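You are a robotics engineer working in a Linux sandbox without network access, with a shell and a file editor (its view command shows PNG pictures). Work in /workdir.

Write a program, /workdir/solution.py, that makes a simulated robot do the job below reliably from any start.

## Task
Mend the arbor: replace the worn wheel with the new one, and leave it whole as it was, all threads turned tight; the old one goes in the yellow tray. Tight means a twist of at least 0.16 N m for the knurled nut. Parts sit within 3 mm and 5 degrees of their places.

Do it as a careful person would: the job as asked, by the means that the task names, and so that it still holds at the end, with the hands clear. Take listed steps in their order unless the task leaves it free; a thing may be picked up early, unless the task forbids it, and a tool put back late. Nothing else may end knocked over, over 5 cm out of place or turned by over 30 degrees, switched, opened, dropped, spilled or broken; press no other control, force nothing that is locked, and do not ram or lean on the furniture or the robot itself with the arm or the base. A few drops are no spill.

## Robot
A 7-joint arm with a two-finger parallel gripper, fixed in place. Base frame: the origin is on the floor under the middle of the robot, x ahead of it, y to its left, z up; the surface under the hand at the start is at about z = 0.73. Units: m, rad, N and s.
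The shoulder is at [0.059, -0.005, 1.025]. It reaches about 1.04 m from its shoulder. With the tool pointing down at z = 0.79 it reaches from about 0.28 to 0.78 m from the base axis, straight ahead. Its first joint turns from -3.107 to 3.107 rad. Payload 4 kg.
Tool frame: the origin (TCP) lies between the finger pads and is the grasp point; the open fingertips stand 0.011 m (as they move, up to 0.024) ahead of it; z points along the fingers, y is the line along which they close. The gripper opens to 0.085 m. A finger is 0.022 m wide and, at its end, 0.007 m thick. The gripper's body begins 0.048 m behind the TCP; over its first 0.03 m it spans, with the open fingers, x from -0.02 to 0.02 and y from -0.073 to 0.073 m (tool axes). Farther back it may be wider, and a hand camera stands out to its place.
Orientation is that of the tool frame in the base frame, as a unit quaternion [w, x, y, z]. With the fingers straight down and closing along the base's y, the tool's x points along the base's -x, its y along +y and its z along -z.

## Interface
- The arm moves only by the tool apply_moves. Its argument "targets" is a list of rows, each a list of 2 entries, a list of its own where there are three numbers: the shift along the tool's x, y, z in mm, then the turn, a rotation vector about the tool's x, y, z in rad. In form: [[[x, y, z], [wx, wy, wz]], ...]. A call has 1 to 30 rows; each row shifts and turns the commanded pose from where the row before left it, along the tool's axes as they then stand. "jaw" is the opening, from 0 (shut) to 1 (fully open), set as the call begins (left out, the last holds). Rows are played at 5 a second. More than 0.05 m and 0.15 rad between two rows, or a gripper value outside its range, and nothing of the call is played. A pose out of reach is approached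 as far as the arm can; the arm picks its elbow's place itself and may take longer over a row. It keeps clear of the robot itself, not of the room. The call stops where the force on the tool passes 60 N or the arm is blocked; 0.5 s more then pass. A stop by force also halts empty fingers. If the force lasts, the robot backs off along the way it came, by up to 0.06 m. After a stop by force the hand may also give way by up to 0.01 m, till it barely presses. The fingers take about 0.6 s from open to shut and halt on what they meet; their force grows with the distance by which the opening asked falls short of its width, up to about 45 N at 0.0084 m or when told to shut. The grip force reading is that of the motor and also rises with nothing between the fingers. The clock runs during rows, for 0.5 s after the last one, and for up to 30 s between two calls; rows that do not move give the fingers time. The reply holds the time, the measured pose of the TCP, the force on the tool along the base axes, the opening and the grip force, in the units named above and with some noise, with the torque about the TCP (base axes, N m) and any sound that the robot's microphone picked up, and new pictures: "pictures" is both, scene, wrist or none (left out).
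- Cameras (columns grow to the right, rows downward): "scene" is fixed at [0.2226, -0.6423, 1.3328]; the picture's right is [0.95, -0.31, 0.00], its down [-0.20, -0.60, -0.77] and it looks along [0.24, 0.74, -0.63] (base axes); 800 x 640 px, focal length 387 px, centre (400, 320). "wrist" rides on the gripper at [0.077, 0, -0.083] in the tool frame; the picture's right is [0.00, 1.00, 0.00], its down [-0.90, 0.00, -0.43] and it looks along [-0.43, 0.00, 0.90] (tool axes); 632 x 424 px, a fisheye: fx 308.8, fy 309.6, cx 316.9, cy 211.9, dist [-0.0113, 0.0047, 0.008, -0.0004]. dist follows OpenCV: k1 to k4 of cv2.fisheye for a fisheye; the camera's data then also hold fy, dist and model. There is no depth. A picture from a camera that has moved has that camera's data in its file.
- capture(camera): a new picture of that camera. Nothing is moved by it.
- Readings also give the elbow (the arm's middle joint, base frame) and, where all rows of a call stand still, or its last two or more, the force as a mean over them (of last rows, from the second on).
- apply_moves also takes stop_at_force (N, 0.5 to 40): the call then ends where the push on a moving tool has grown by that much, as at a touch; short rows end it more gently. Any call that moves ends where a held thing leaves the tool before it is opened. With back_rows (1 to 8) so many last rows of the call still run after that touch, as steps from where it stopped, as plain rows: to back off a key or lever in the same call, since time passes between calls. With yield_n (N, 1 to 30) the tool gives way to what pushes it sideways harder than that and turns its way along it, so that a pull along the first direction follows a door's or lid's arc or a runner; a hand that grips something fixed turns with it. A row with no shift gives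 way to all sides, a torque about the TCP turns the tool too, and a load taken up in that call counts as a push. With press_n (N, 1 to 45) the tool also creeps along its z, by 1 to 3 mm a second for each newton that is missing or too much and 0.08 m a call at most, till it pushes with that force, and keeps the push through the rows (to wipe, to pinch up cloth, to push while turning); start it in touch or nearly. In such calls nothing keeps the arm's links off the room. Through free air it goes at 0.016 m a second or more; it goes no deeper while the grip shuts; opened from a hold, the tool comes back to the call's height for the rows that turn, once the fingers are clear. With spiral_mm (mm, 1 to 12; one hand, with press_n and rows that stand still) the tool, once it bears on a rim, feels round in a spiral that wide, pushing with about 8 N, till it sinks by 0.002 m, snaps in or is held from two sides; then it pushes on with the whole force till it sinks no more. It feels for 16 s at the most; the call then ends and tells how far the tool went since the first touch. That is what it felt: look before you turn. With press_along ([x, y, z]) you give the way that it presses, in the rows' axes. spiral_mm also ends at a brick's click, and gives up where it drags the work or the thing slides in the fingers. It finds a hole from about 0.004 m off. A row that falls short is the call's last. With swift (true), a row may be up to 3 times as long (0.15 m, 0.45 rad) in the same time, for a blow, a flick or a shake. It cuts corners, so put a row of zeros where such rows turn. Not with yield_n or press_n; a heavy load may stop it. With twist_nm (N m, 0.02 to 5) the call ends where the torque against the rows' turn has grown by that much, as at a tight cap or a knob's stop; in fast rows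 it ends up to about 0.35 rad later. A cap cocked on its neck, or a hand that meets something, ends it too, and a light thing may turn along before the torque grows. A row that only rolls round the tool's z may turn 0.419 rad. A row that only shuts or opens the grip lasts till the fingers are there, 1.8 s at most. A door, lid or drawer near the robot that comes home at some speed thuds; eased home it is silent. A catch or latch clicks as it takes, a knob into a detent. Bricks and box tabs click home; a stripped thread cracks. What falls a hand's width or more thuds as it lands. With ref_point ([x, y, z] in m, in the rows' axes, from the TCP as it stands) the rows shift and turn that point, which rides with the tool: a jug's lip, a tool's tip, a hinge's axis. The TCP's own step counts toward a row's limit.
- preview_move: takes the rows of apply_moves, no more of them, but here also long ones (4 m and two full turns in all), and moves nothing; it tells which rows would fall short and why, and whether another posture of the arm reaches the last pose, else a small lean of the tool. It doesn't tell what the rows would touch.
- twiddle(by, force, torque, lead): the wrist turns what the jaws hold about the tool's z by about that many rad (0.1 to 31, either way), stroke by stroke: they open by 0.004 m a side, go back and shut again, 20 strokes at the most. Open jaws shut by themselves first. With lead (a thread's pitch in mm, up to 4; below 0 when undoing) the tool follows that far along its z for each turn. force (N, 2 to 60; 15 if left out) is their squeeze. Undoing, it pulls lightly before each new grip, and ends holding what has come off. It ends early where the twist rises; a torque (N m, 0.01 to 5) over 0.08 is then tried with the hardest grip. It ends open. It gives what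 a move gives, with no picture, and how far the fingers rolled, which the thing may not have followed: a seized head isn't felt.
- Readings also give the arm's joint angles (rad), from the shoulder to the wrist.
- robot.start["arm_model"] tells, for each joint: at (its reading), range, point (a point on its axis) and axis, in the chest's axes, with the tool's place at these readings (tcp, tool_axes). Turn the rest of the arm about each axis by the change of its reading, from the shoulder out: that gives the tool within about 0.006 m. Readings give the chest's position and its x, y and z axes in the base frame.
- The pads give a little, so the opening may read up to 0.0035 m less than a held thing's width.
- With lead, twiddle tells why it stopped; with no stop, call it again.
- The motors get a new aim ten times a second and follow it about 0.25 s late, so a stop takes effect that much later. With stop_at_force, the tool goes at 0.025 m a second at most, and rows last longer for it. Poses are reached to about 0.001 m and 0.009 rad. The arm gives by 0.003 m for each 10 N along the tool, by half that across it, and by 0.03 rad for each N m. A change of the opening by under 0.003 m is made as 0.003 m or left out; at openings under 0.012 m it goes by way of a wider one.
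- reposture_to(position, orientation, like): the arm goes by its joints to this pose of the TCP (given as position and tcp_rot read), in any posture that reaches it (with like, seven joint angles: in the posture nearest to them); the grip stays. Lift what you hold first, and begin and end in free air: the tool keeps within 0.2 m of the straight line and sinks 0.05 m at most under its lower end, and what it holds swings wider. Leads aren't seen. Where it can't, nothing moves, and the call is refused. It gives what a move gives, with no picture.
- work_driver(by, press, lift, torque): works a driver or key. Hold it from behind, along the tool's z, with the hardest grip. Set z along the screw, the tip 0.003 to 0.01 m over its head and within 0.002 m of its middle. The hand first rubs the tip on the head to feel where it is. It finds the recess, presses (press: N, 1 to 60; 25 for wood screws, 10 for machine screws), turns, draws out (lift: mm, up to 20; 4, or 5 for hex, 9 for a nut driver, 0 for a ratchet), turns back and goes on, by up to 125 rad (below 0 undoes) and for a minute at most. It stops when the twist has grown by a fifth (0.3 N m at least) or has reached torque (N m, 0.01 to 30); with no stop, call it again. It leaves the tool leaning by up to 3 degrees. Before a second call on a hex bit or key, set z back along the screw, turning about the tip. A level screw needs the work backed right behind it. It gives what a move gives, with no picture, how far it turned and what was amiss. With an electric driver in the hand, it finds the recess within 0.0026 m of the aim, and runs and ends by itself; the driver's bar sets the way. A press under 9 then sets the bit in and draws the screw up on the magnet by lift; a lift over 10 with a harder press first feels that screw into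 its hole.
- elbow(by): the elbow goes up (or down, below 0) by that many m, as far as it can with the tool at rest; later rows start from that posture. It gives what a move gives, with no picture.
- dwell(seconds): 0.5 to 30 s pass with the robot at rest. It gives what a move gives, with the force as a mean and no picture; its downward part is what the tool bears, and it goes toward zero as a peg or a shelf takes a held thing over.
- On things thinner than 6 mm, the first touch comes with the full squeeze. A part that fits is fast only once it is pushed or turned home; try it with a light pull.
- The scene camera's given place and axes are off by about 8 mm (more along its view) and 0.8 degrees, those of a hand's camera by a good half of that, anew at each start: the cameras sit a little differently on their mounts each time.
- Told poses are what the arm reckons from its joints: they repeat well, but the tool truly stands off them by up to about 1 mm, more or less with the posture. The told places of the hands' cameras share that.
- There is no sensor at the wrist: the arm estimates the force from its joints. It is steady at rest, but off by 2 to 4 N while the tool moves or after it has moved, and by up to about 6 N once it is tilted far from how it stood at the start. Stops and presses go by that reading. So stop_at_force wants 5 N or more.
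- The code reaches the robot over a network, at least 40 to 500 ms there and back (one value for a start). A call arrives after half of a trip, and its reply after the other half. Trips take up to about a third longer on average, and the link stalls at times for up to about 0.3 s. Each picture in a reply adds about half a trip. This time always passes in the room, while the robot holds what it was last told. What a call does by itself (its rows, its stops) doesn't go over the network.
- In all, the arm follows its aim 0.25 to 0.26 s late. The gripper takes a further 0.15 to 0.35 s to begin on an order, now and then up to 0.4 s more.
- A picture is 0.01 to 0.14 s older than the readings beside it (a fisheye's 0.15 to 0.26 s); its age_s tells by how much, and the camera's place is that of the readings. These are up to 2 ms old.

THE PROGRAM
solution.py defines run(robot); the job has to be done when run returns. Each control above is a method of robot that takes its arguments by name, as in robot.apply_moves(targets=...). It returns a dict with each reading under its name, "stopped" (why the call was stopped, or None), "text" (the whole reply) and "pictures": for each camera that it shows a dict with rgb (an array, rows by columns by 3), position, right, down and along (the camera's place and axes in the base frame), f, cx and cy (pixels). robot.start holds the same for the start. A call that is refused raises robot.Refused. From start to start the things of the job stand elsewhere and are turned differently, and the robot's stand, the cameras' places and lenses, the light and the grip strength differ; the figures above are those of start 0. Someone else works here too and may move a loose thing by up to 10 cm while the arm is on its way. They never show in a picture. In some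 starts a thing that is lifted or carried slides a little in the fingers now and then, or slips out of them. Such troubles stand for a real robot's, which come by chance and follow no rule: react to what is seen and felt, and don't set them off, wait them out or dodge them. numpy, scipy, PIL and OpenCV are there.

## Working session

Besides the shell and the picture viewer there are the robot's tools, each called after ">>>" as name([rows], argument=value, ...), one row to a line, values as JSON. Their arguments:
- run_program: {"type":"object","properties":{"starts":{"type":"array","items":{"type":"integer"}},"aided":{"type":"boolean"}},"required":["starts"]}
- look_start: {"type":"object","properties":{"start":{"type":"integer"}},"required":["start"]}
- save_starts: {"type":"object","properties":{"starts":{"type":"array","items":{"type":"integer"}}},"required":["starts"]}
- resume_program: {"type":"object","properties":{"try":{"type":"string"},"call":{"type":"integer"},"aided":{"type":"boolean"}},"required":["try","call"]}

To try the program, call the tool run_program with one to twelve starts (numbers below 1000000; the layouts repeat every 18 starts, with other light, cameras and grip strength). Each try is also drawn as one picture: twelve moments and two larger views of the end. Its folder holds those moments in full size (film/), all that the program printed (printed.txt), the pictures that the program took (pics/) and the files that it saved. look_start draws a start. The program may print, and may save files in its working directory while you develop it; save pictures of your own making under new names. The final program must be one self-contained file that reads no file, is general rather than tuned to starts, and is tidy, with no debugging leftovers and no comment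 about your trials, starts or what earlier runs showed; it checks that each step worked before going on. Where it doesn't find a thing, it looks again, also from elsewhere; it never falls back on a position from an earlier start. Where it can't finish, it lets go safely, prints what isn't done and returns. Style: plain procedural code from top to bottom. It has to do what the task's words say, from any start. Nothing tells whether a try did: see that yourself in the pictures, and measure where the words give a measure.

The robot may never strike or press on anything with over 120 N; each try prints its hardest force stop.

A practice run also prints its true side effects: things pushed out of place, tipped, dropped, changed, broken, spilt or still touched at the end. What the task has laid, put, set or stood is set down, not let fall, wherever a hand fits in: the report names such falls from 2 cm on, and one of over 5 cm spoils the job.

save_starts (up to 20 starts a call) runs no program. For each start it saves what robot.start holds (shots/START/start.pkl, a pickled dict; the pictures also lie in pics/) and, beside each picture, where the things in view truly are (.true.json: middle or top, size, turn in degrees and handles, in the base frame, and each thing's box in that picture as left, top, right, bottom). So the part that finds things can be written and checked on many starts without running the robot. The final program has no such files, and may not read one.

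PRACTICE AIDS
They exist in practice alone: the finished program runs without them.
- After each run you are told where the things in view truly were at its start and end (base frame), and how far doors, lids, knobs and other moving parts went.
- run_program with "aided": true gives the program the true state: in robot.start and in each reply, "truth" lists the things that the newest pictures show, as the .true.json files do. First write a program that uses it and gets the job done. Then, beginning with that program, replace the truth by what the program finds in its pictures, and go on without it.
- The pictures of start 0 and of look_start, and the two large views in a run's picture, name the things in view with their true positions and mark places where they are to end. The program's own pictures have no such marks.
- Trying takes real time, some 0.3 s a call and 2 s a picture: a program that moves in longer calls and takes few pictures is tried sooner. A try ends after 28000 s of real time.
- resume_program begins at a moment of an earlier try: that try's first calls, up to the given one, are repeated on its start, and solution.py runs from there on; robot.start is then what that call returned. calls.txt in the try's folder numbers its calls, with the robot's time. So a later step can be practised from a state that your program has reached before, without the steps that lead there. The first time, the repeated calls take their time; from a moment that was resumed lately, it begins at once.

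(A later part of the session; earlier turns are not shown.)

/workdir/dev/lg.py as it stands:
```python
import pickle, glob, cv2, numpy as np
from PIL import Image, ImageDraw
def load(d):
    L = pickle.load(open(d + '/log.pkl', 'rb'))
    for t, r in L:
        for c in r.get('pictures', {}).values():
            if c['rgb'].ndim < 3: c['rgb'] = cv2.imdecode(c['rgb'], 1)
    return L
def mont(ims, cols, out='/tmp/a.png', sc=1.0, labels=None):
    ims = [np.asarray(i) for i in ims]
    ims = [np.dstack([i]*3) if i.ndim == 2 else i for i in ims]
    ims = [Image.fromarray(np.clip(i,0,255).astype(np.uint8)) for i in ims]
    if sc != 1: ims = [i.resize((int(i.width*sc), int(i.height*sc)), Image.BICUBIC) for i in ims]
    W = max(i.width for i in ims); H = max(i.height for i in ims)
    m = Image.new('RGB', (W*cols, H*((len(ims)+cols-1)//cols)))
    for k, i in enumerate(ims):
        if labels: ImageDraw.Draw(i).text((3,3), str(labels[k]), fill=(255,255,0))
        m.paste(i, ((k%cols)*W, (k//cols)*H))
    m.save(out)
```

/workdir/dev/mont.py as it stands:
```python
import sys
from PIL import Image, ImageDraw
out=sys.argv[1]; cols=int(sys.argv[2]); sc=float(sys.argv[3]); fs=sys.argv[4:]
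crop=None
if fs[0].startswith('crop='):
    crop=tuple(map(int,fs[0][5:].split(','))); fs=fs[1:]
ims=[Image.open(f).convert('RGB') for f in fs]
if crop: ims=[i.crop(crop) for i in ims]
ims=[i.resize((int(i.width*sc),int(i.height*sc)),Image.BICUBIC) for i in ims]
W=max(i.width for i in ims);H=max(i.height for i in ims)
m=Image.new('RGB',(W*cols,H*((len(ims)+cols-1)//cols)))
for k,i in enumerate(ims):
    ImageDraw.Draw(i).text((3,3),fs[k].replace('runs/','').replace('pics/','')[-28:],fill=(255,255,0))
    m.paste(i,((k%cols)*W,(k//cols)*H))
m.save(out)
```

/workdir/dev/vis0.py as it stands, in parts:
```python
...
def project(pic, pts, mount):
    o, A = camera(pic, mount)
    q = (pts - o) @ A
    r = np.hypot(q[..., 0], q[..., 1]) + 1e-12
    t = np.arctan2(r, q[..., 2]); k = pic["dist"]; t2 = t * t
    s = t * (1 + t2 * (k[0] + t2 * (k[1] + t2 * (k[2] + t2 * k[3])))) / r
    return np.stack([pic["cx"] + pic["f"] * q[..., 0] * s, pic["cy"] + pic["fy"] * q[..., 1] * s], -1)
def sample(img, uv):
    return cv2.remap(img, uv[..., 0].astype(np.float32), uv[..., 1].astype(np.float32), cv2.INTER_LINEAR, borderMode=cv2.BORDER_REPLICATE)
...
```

View /tmp/a.png

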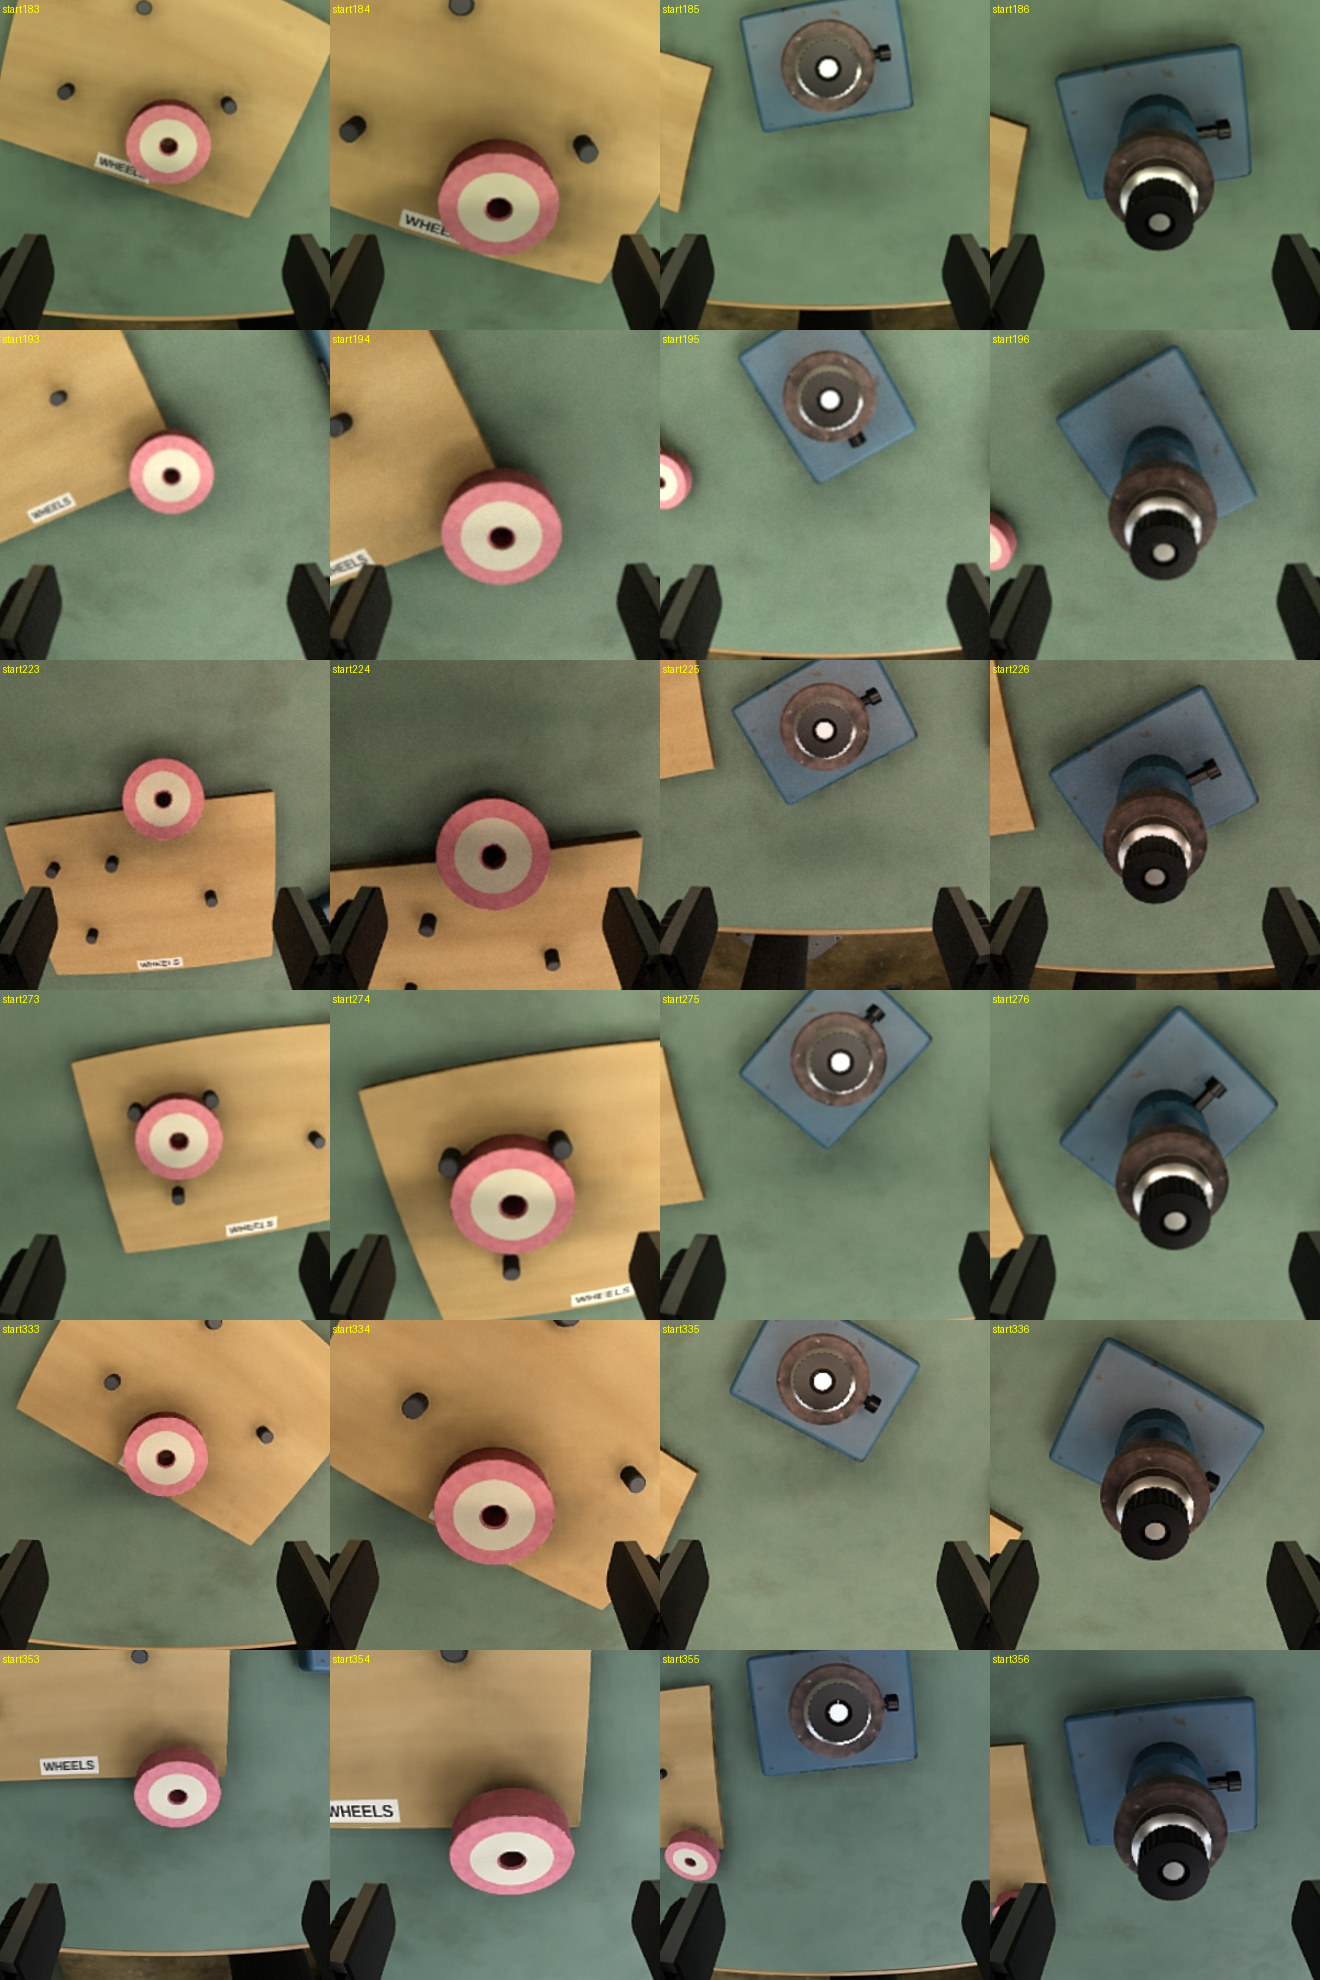

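View /tmp/b.png

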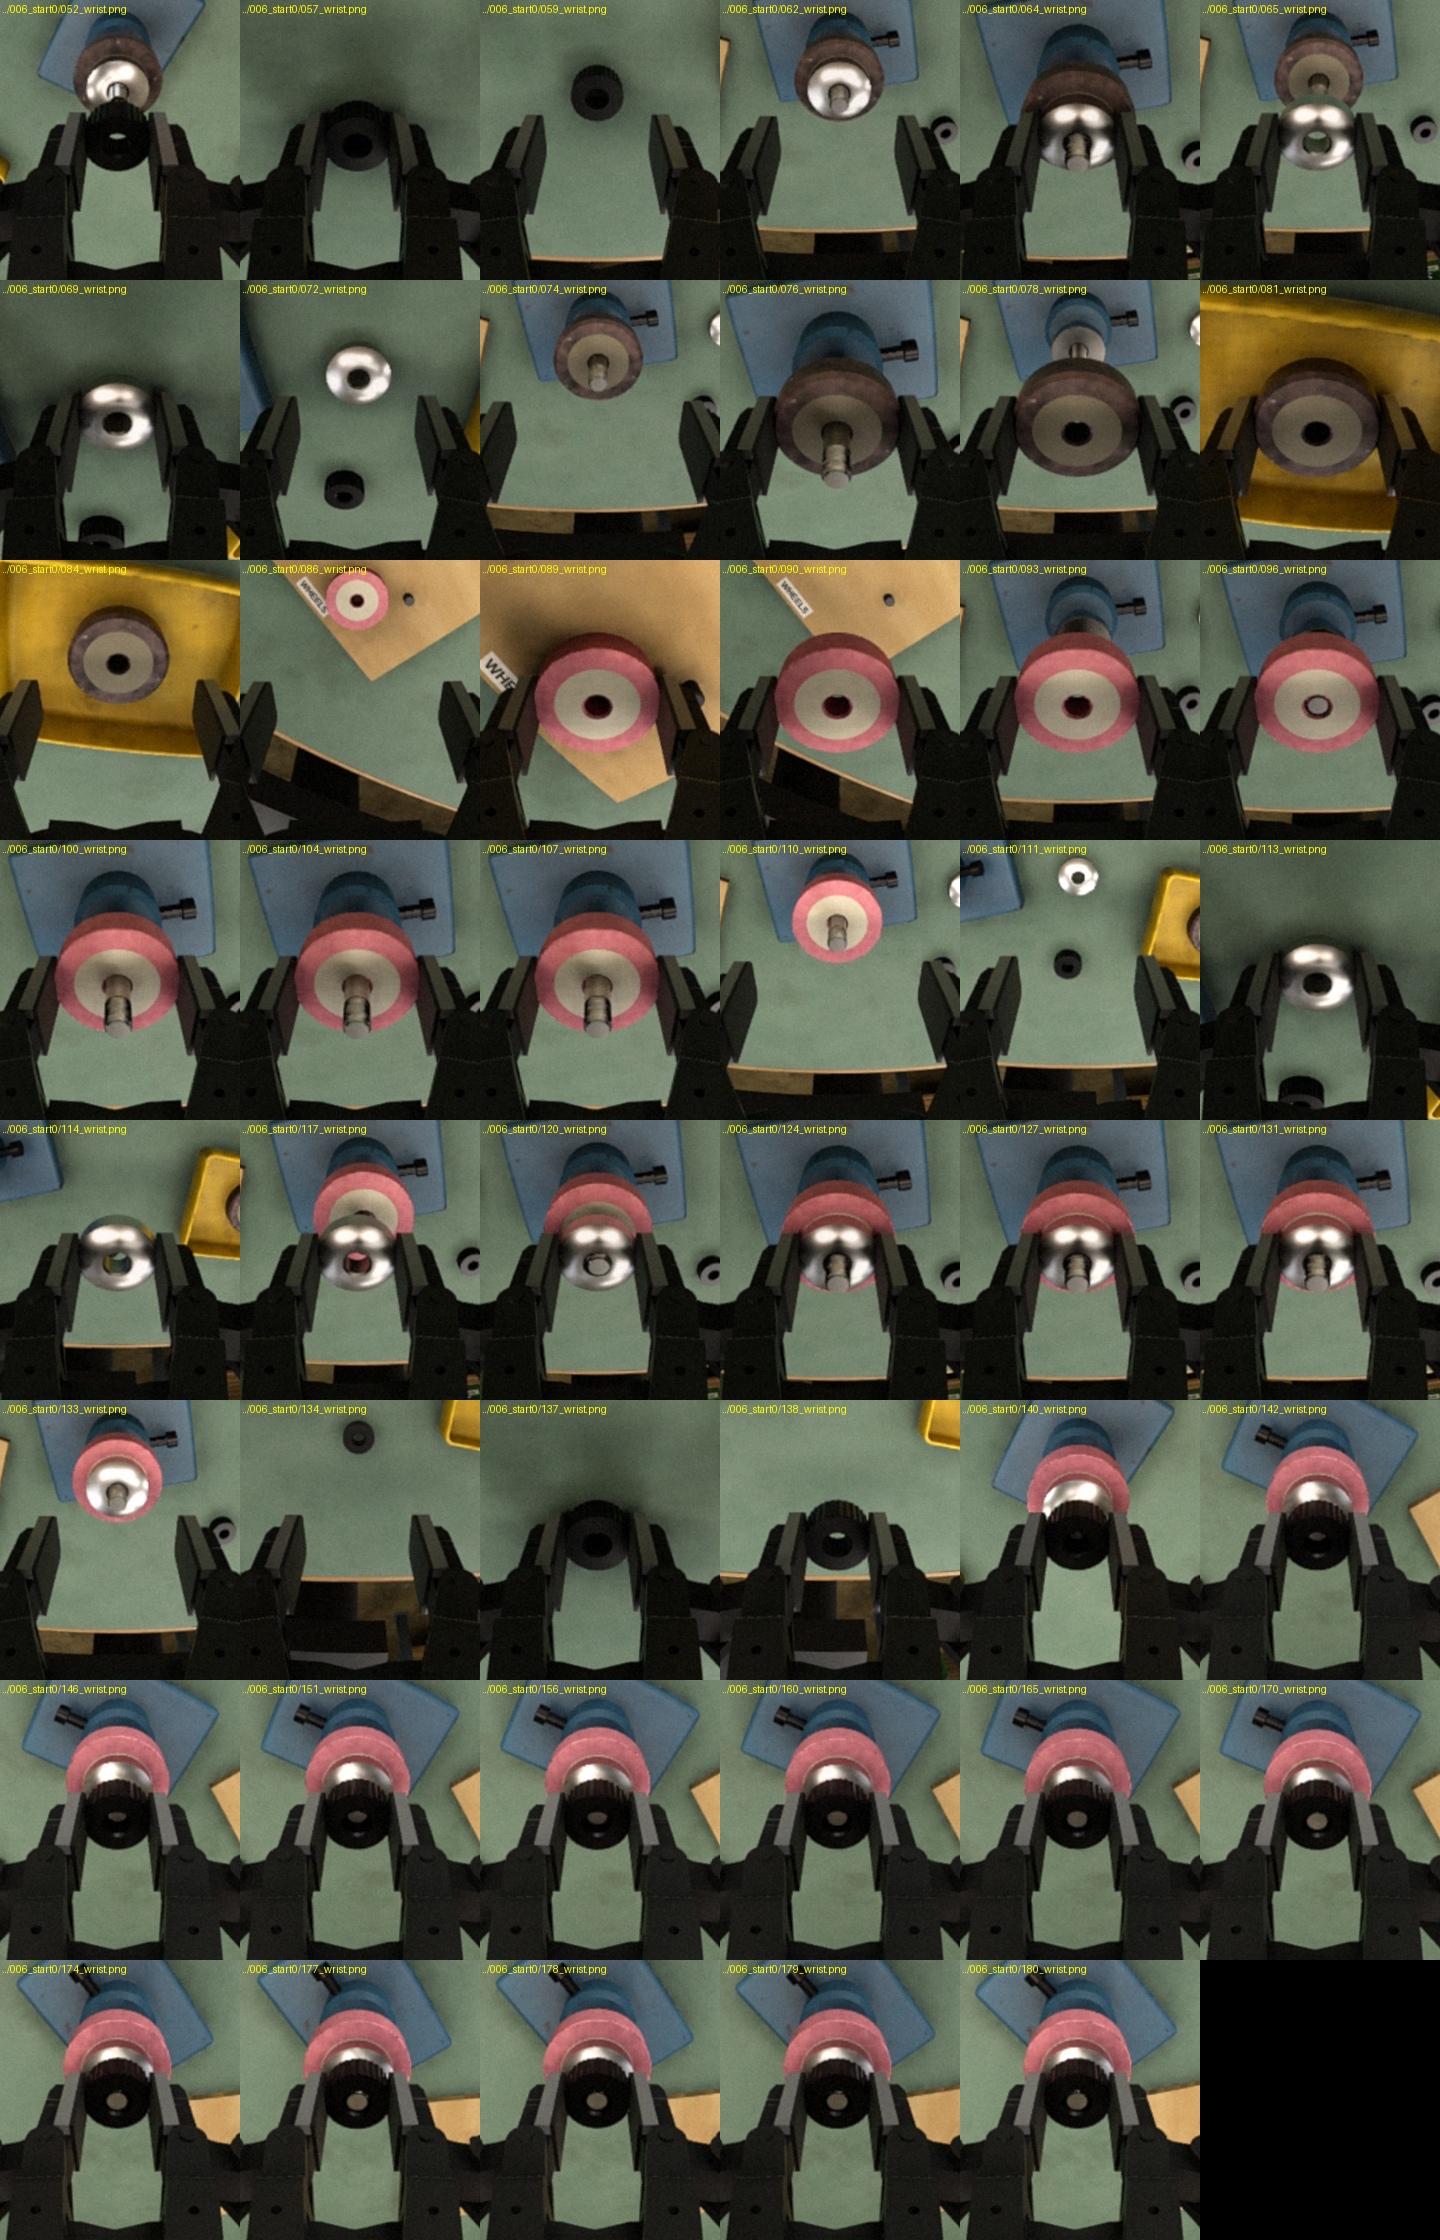

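```bash
cd /workdir/dev; cat > v2.py <<'E'
from lg import *
from vis0 import *
def ortho(pic, c, z, half, step=0.001):
    g=np.arange(-half,half,step)
    P=np.stack([c[0]-g[:,None]+0*g, c[1]-g+0*g[:,None], np.full((len(g),len(g)),z)],-1)
    return sample(pic['rgb'].astype(np.float32), project(pic,P,np.zeros(6)))
ims=[]
for d in sorted(glob.glob('../runs/007*')):
    L=load(d)
    for i in (0,):
        pic=L[i][1]['pictures']['wrist']
        im=cv2.GaussianBlur(pic['rgb'].astype(np.float32),(0,0),1.0)
        l=np.log(im+8)
        t=np.median(l[20:260,100:530].reshape(-1,3),0)
        print(d, np.exp(t)-8)
        l=l-t
        ims+= [pic['rgb'], 128+150*(l[...,0]-l[...,1]), 128+150*(l[...,2]-l[...,1]), 128+80*l[...,1]]
        T={t['name']:t for t in L[0][1]['truth']+L[1][1]['truth']+L[2][1]['truth']}
        def at(p,pic=pic,l=l):
            v=sample(l,project(pic,np.array([[p]]),np.zeros(6)))[0,0]; return np.round([v[0]-v[1],v[2]-v[1],v[1]],2)
        w=np.array(T['new wheel']['centre'])+[0,0,.008]; a=np.array(T['arbor']['centre']); a[2]=.742
        print('  pink',at(w+[.022,0,0]),'label',at(w+[.011,0,0]),'tray',at(np.array(T['tray']['top'])),'base',at(a+[.04,0,0]),at(a+[0,.04,0]), 'board', at(np.array(T['wheel board']['centre'])+[.02,0,0]) if 'wheel board' in T else '')
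mont(ims,4,sc=0.65)
E
python3 v2.py
```

```text
../runs/007_start18 [119.31611  144.3453   108.413414]
  pink [0.58 0.2  0.1 ] label [0.21 0.05 0.51] tray [ 0.3  -0.85  0.42] base [ 0.    0.25 -0.44] [-0.02  0.27 -0.39] board [ 0.36 -0.25  0.14]
../runs/007_start19 [121.39783  140.27573  110.991234]
  pink [0.47 0.2  0.14] label [0.13 0.11 0.52] tray [ 0.25 -0.78  0.4 ] base [-0.    0.23 -0.31] [-0.06  0.28 -0.17] board [ 0.33 -0.23  0.16]
../runs/007_start22 [120.575134 126.71155  100.2559  ]
  pink [0.53 0.18 0.09] label [0.2  0.05 0.47] tray [ 0.21 -0.84  0.5 ] base [ 0.    0.24 -0.13] [-0.01  0.25 -0.16] board [ 0.31 -0.22  0.21]
../runs/007_start27 [135.57567  155.59714  121.594376]
  pink [ 0.43 -0.04  0.04] label [0.2  0.13 0.41] tray [ 0.24 -0.95  0.36] base [ 0.12  0.21 -0.35] [ 0.01  0.26 -0.13] board [ 0.35 -0.23  0.1 ]
../runs/007_start33 [125.925995 135.87852  106.92557 ]
  pink [0.28 0.11 0.38] label [0.22 0.07 0.2 ] tray [ 0.23 -0.71  0.44] base [ 0.06  0.21 -0.13] [-0.03  0.28 -0.25] board [ 0.33 -0.23  0.17]
../runs/007_start35 [107.566376 131.20815  114.312065]
  pink [ 0.8   0.11 -0.69] label [0.48 0.17 0.29] tray [ 0.35 -0.78  0.37] base [ 0.02  0.26 -0.35] [ 0.27  0.07 -0.71] board [ 0.37 -0.24  0.13]
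```

View /tmp/a.png

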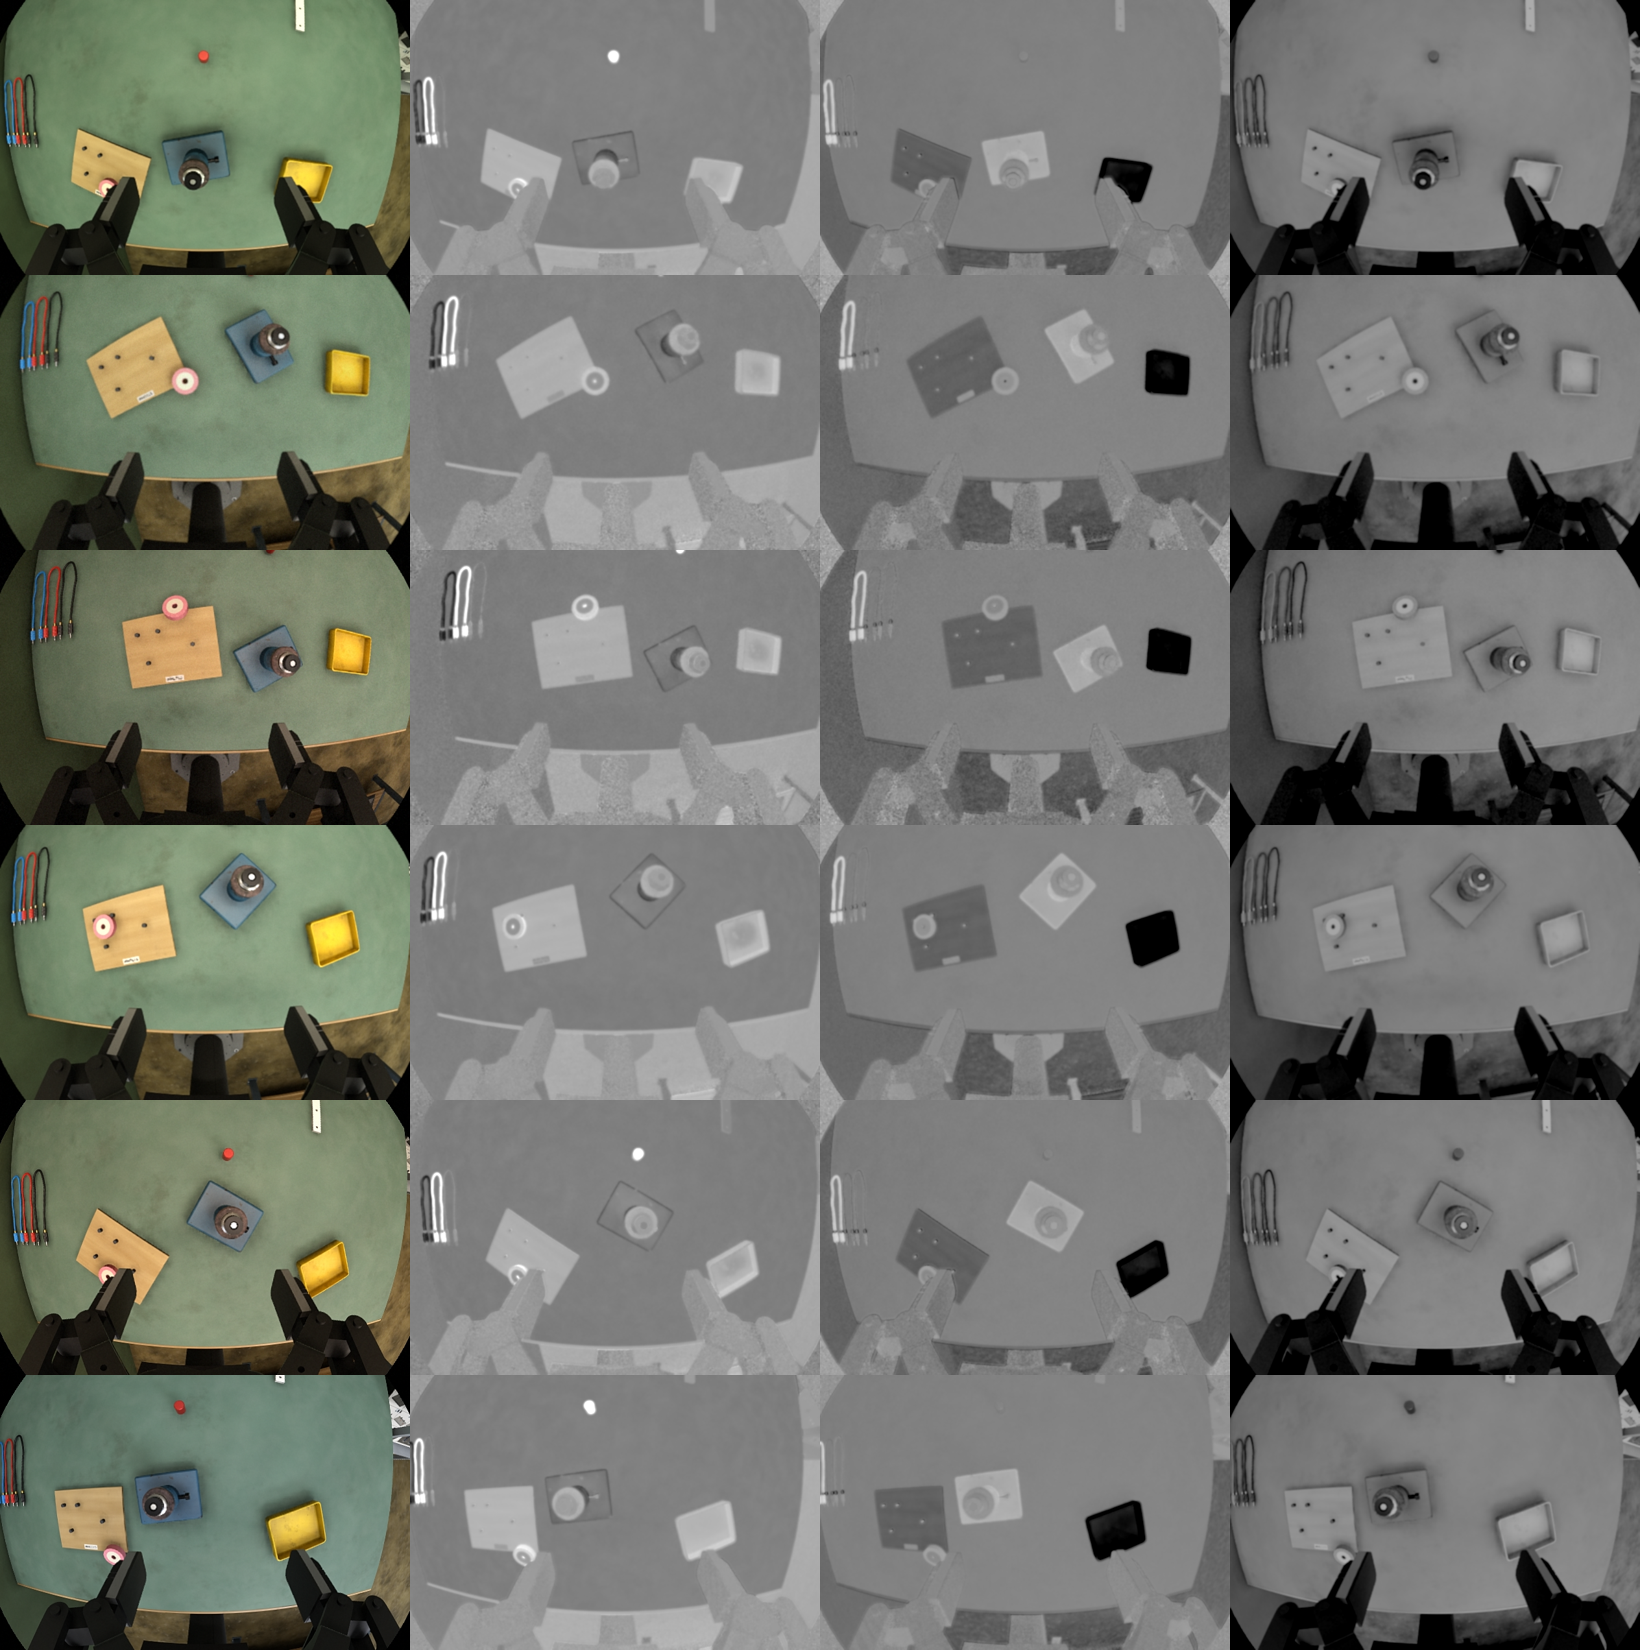

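```bash
cd /workdir/dev; python3 mont.py /tmp/b.png 4 3.0 crop=251,150,381,320 ../runs/006_start0/pics/{059,138,062,072,065,069,114,117,084,078,090,133}_wrist.png; cat ../runs/006_start0/pics/114_wrist.json; tail -30 ../runs/006_start0/calls.txt | cut -c1-200
```

```text
{"position": [0.6367, -0.0983, 0.9941], "right": [0.0033, -1.0, 0.0055], "down": [-0.902, -0.0006, 0.4317], "along": [-0.4317, -0.0063, -0.902], "f": 308.8, "cx": 316.9, "cy": 211.9, "fy": 309.6, "dist": [-0.0113, 0.0047, 0.008, -0.0004], "model": "fisheye", "age_s": 0.249}112 314.1 s apply_moves
113 315.8 s apply_moves
114 320.4 s apply_moves
115 321.9 s apply_moves
116 326.7 s apply_moves
117 328.4 s apply_moves
118 332.9 s apply_moves
119 334.6 s apply_moves
120 339.5 s apply_moves
121 341.2 s apply_moves
122 346.1 s apply_moves
123 347.7 s apply_moves
124 352.6 s apply_moves
125 354.3 s apply_moves
126 358.9 s apply_moves
127 360.6 s apply_moves
128 368.8 s apply_moves
129 370.5 s apply_moves
130 375.2 s apply_moves
131 376.7 s apply_moves
132 381.4 s apply_moves
133 383.1 s apply_moves
134 387.7 s apply_moves
135 389.2 s apply_moves
136 393.9 s apply_moves
137 395.9 s dwell
138 397.0 s apply_moves
139 398.3 s apply_moves
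140 399.6 s apply_moves
141 400.8 s apply_moves
```

View /tmp/b.png

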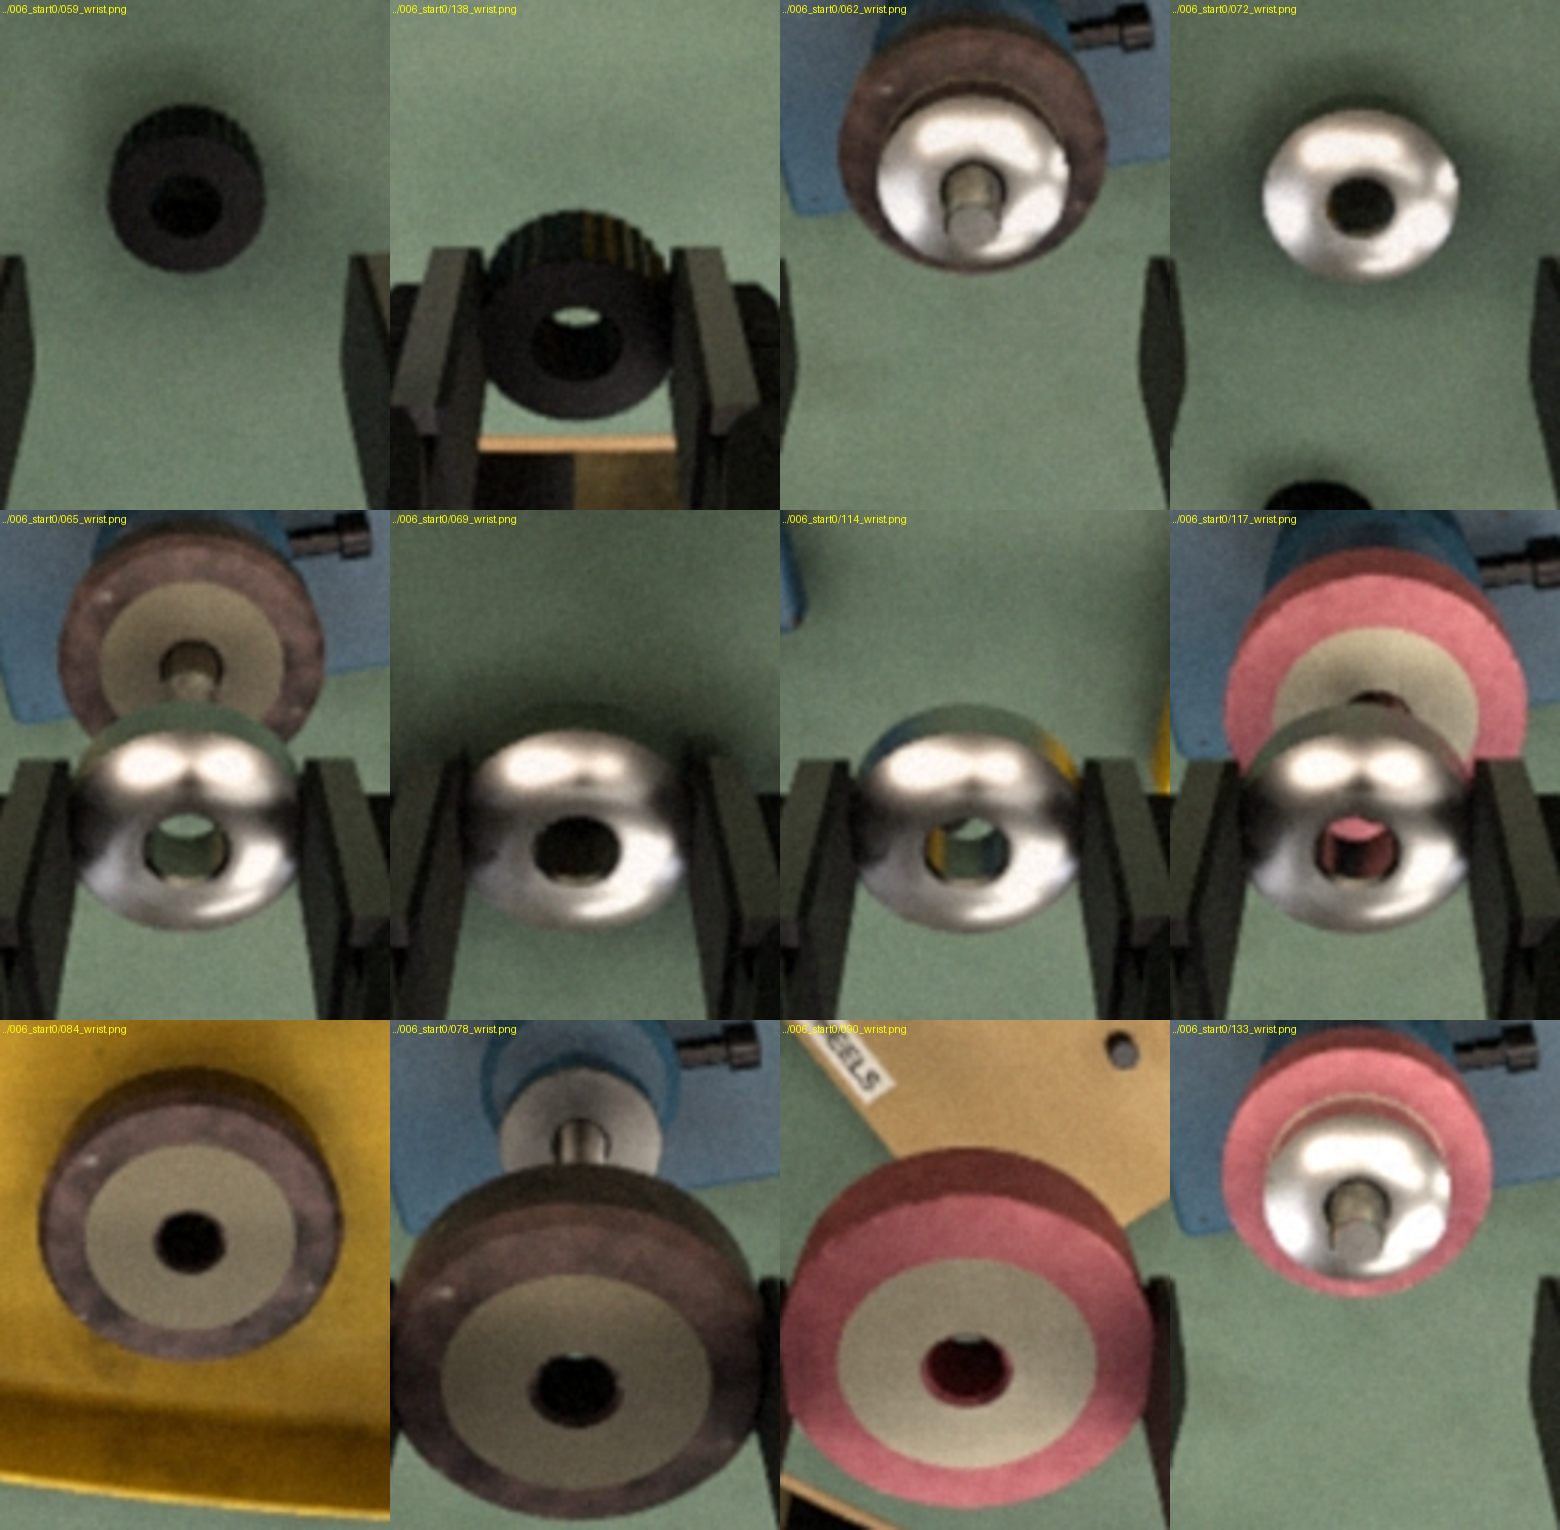

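```bash
cd /workdir; df -h . | tail -1; python3 - <<'E'
import pickle, numpy as np
for s in (0,1,4,9,13):
    d=pickle.load(open(f'shots/{s}/start.pkl','rb'))
    if s==0: print(d.keys()); print(d['arm_model'])
    w=d['pictures']['wrist']
    from scipy.spatial.transform import Rotation as R
    q=d['tcp_rot']; M=R.from_quat([*q[1:],q[0]]).as_matrix()
    print(s,d['position'],d['tcp_rot'],d['chest position'],d['joint angles'],np.round(M.T@(np.array(w['position'])-d['position']),4),np.round(M.T@w['along'],3),w['f'],w['rgb'].shape, type(w['position']))
E
grep -h "stopped\|ended\|Stop" runs/006_start0/printed.txt | cut -c1-420 | head -8
```

```text
/dev/vda        252G  1.6G   80G   2% /
dict_keys(['stopped', 'text', 'time_s', 'position', 'tcp_rot', 'contact_force', 'wrist_torque', 'width', 'gripper_force', 'joint angles', 'elbow', 'chest position', 'chest axes', 'pictures', 'arm_model'])
{'at': [-0.18326, 0.22218, 0.40858, 1.38946, -0.08831, 1.54741, -2.55691], 'range': [[-3.05433, 3.05433], [-2.19911, 2.19911], [-3.05433, 3.05433], [0.03491, 2.53073], [-3.05433, 3.05433], [-2.04204, 2.04204], [-3.05433, 3.05433]], 'point': [[0.06, 0.0, -0.1284], [0.059, -0.0053, 0.0], [0.1034, -0.02, 0.2052], [0.1525, -0.0231, 0.4099], [0.3297, -0.1329, 0.4045], [0.4181, -0.1912, 0.4021], [0.4184, -0.191, 0.2346]], 'axis': [[0.0, 0.0, 1.0], [0.1822, 0.9833, 0.0], [-0.2166, 0.0401, -0.9754], [0.5483, 0.8317, -0.0875], [-0.8336, 0.5519, 0.023], [0.5521, 0.8338, 0.0007], [-0.0008, -0.0003, 1.0]], 'slides': [False, False, False, False, False, False, False], 'tcp': [0.4185, -0.191, 0.0926], 'tool_axes': [[-1.0, 0.0001, -0.0008], [0.0001, 1.0, 0.0003], [0.0008, 0.0003, -1.0]]}
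0 [0.4187, -0.1906, 1.1174] [0.0, 0.0, 1.0, 0.0] [0.0001, 0.0, 1.0248] [-0.183, 0.222, 0.408, 1.389, -0.089, 1.548, -2.557] [ 0.0772  0.0004 -0.0828] [-0.432 -0.     0.902] 308.8 (424, 632, 3) <class 'numpy.ndarray'>
1 [0.2819, -0.3294, 1.1259] [0.0, -0.001, 1.0, 0.0] [-0.0002, 0.0, 1.0246] [-0.658, 0.199, 0.419, 1.391, -0.082, 1.567, -2.07] [ 0.0764 -0.0003 -0.0831] [-0.432  0.001  0.902] 308.8 (424, 632, 3) <class 'numpy.ndarray'>
4 [0.4494, -0.1026, 1.068] [-0.001, 0.0, 1.0, 0.0] [-0.0001, -0.0, 1.025] [0.129, 0.234, 0.504, 1.541, -0.113, 1.396, -2.758] [ 0.0774 -0.0005 -0.0831] [-0.43  -0.     0.903] 308.8 (424, 632, 3) <class 'numpy.ndarray'>
9 [0.4609, 0.1577, 1.0765] [0.0, -0.001, 1.0, 0.0] [0.0001, -0.0001, 1.0249] [-0.141, 0.379, -0.766, 1.4, 0.262, 1.466, 2.527] [ 0.0776 -0.0004 -0.0829] [-0.432 -0.     0.902] 308.8 (424, 632, 3) <class 'numpy.ndarray'>
13 [0.4306, -0.1617, 1.0981] [0.001, 0.0, 1.0, 0.001] [-0.0, 0.0001, 1.0247] [-0.012, 0.227, 0.527, 1.456, -0.115, 1.489, -2.604] [ 0.0773 -0.0004 -0.0835] [-0.429 -0.002  0.903] 308.8 (424, 632, 3) <class 'numpy.ndarray'>
GO [ 0.469 -0.089  0.751] err [0.  0.1 5.8] t: 125.6 | p: [0.469, -0.0889, 0.7568] | F: [0.1, -1.6, 0.6] | T: [0.21, -0.08, 0.47] | width: 0.0272 | g: 44.7 | stopped in row 8: the force on the tool changed by as much as was asked
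GO [ 0.559  -0.099   0.7495] err [-0.8 -0.3  5.9] t: 145.1 | p: [0.5582, -0.0993, 0.7554] | F: [0.4, -0.3, -1.5] | T: [0.22, 0.08, 0.27] | width: 0.0332 | g: 44.4 | stopped in row 8: the force on the tool changed by as much as was asked
GO [ 0.51  -0.231  0.751] err [ 0.5 -0.5  5.9] t: 165.6 | p: [0.5105, -0.2315, 0.7569] | F: [0.1, -0.8, -2.0] | T: [0.23, 0.18, 0.28] | width: 0.0512 | g: 44.5 | stopped in row 8: the force on the tool changed by as much as was asked
TRY [0.569 0.024 0.84 ] err [-0.1 -0.3 51.3] t: 187.4 | p: [0.5689, 0.0237, 0.8913] | F: [0.5, -2.0, -0.2] | T: [0.43, 0.24, 0.13] | width: 0.0508 | g: 44.5 | stopped in row 4: the force on the tool changed by as much as was asked
TRY [0.569 0.023 0.84 ] err [ 0.5 -1.8 36.3] t: 193.2 | p: [0.5695, 0.0212, 0.8763] | F: [-0.8, -3.6, -3.0] | T: [0.03, -0.01, 0.04] | width: 0.0508 | g: 44.5 | stopped in row 11: the force on the tool changed by as much as was asked
TRY [0.569 0.022 0.84 ] err [ 0.4 -0.7 10.3] t: 202.7 | p: [0.5694, 0.0213, 0.8503] | F: [0.2, -3.8, 0.3] | T: [0.36, 0.05, 0.3] | width: 0.0508 | g: 44.5 | stopped in row 26: the force on the tool changed by as much as was asked
TRY [0.57  0.021 0.84 ] err [-0.2 -0.2 10.3] t: 212.9 | p: [0.5698, 0.0208, 0.8503] | F: [-0.8, -0.7, 0.3] | T: [0.16, 0.09, 0.32] | width: 0.0508 | g: 44.1 | stopped in row 25: the force on the tool changed by as much as was asked
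TRY [0.569 0.021 0.84 ] err [ 0.3  0.2 10.3] t: 223.2 | p: [0.5693, 0.0212, 0.8503] | F: [-1.1, -1.6, -0.6] | T: [0.29, -0.06, 0.33] | width: 0.0508 | g: 43.7 | stopped in row 25: the force on the tool changed by as much as was asked
```

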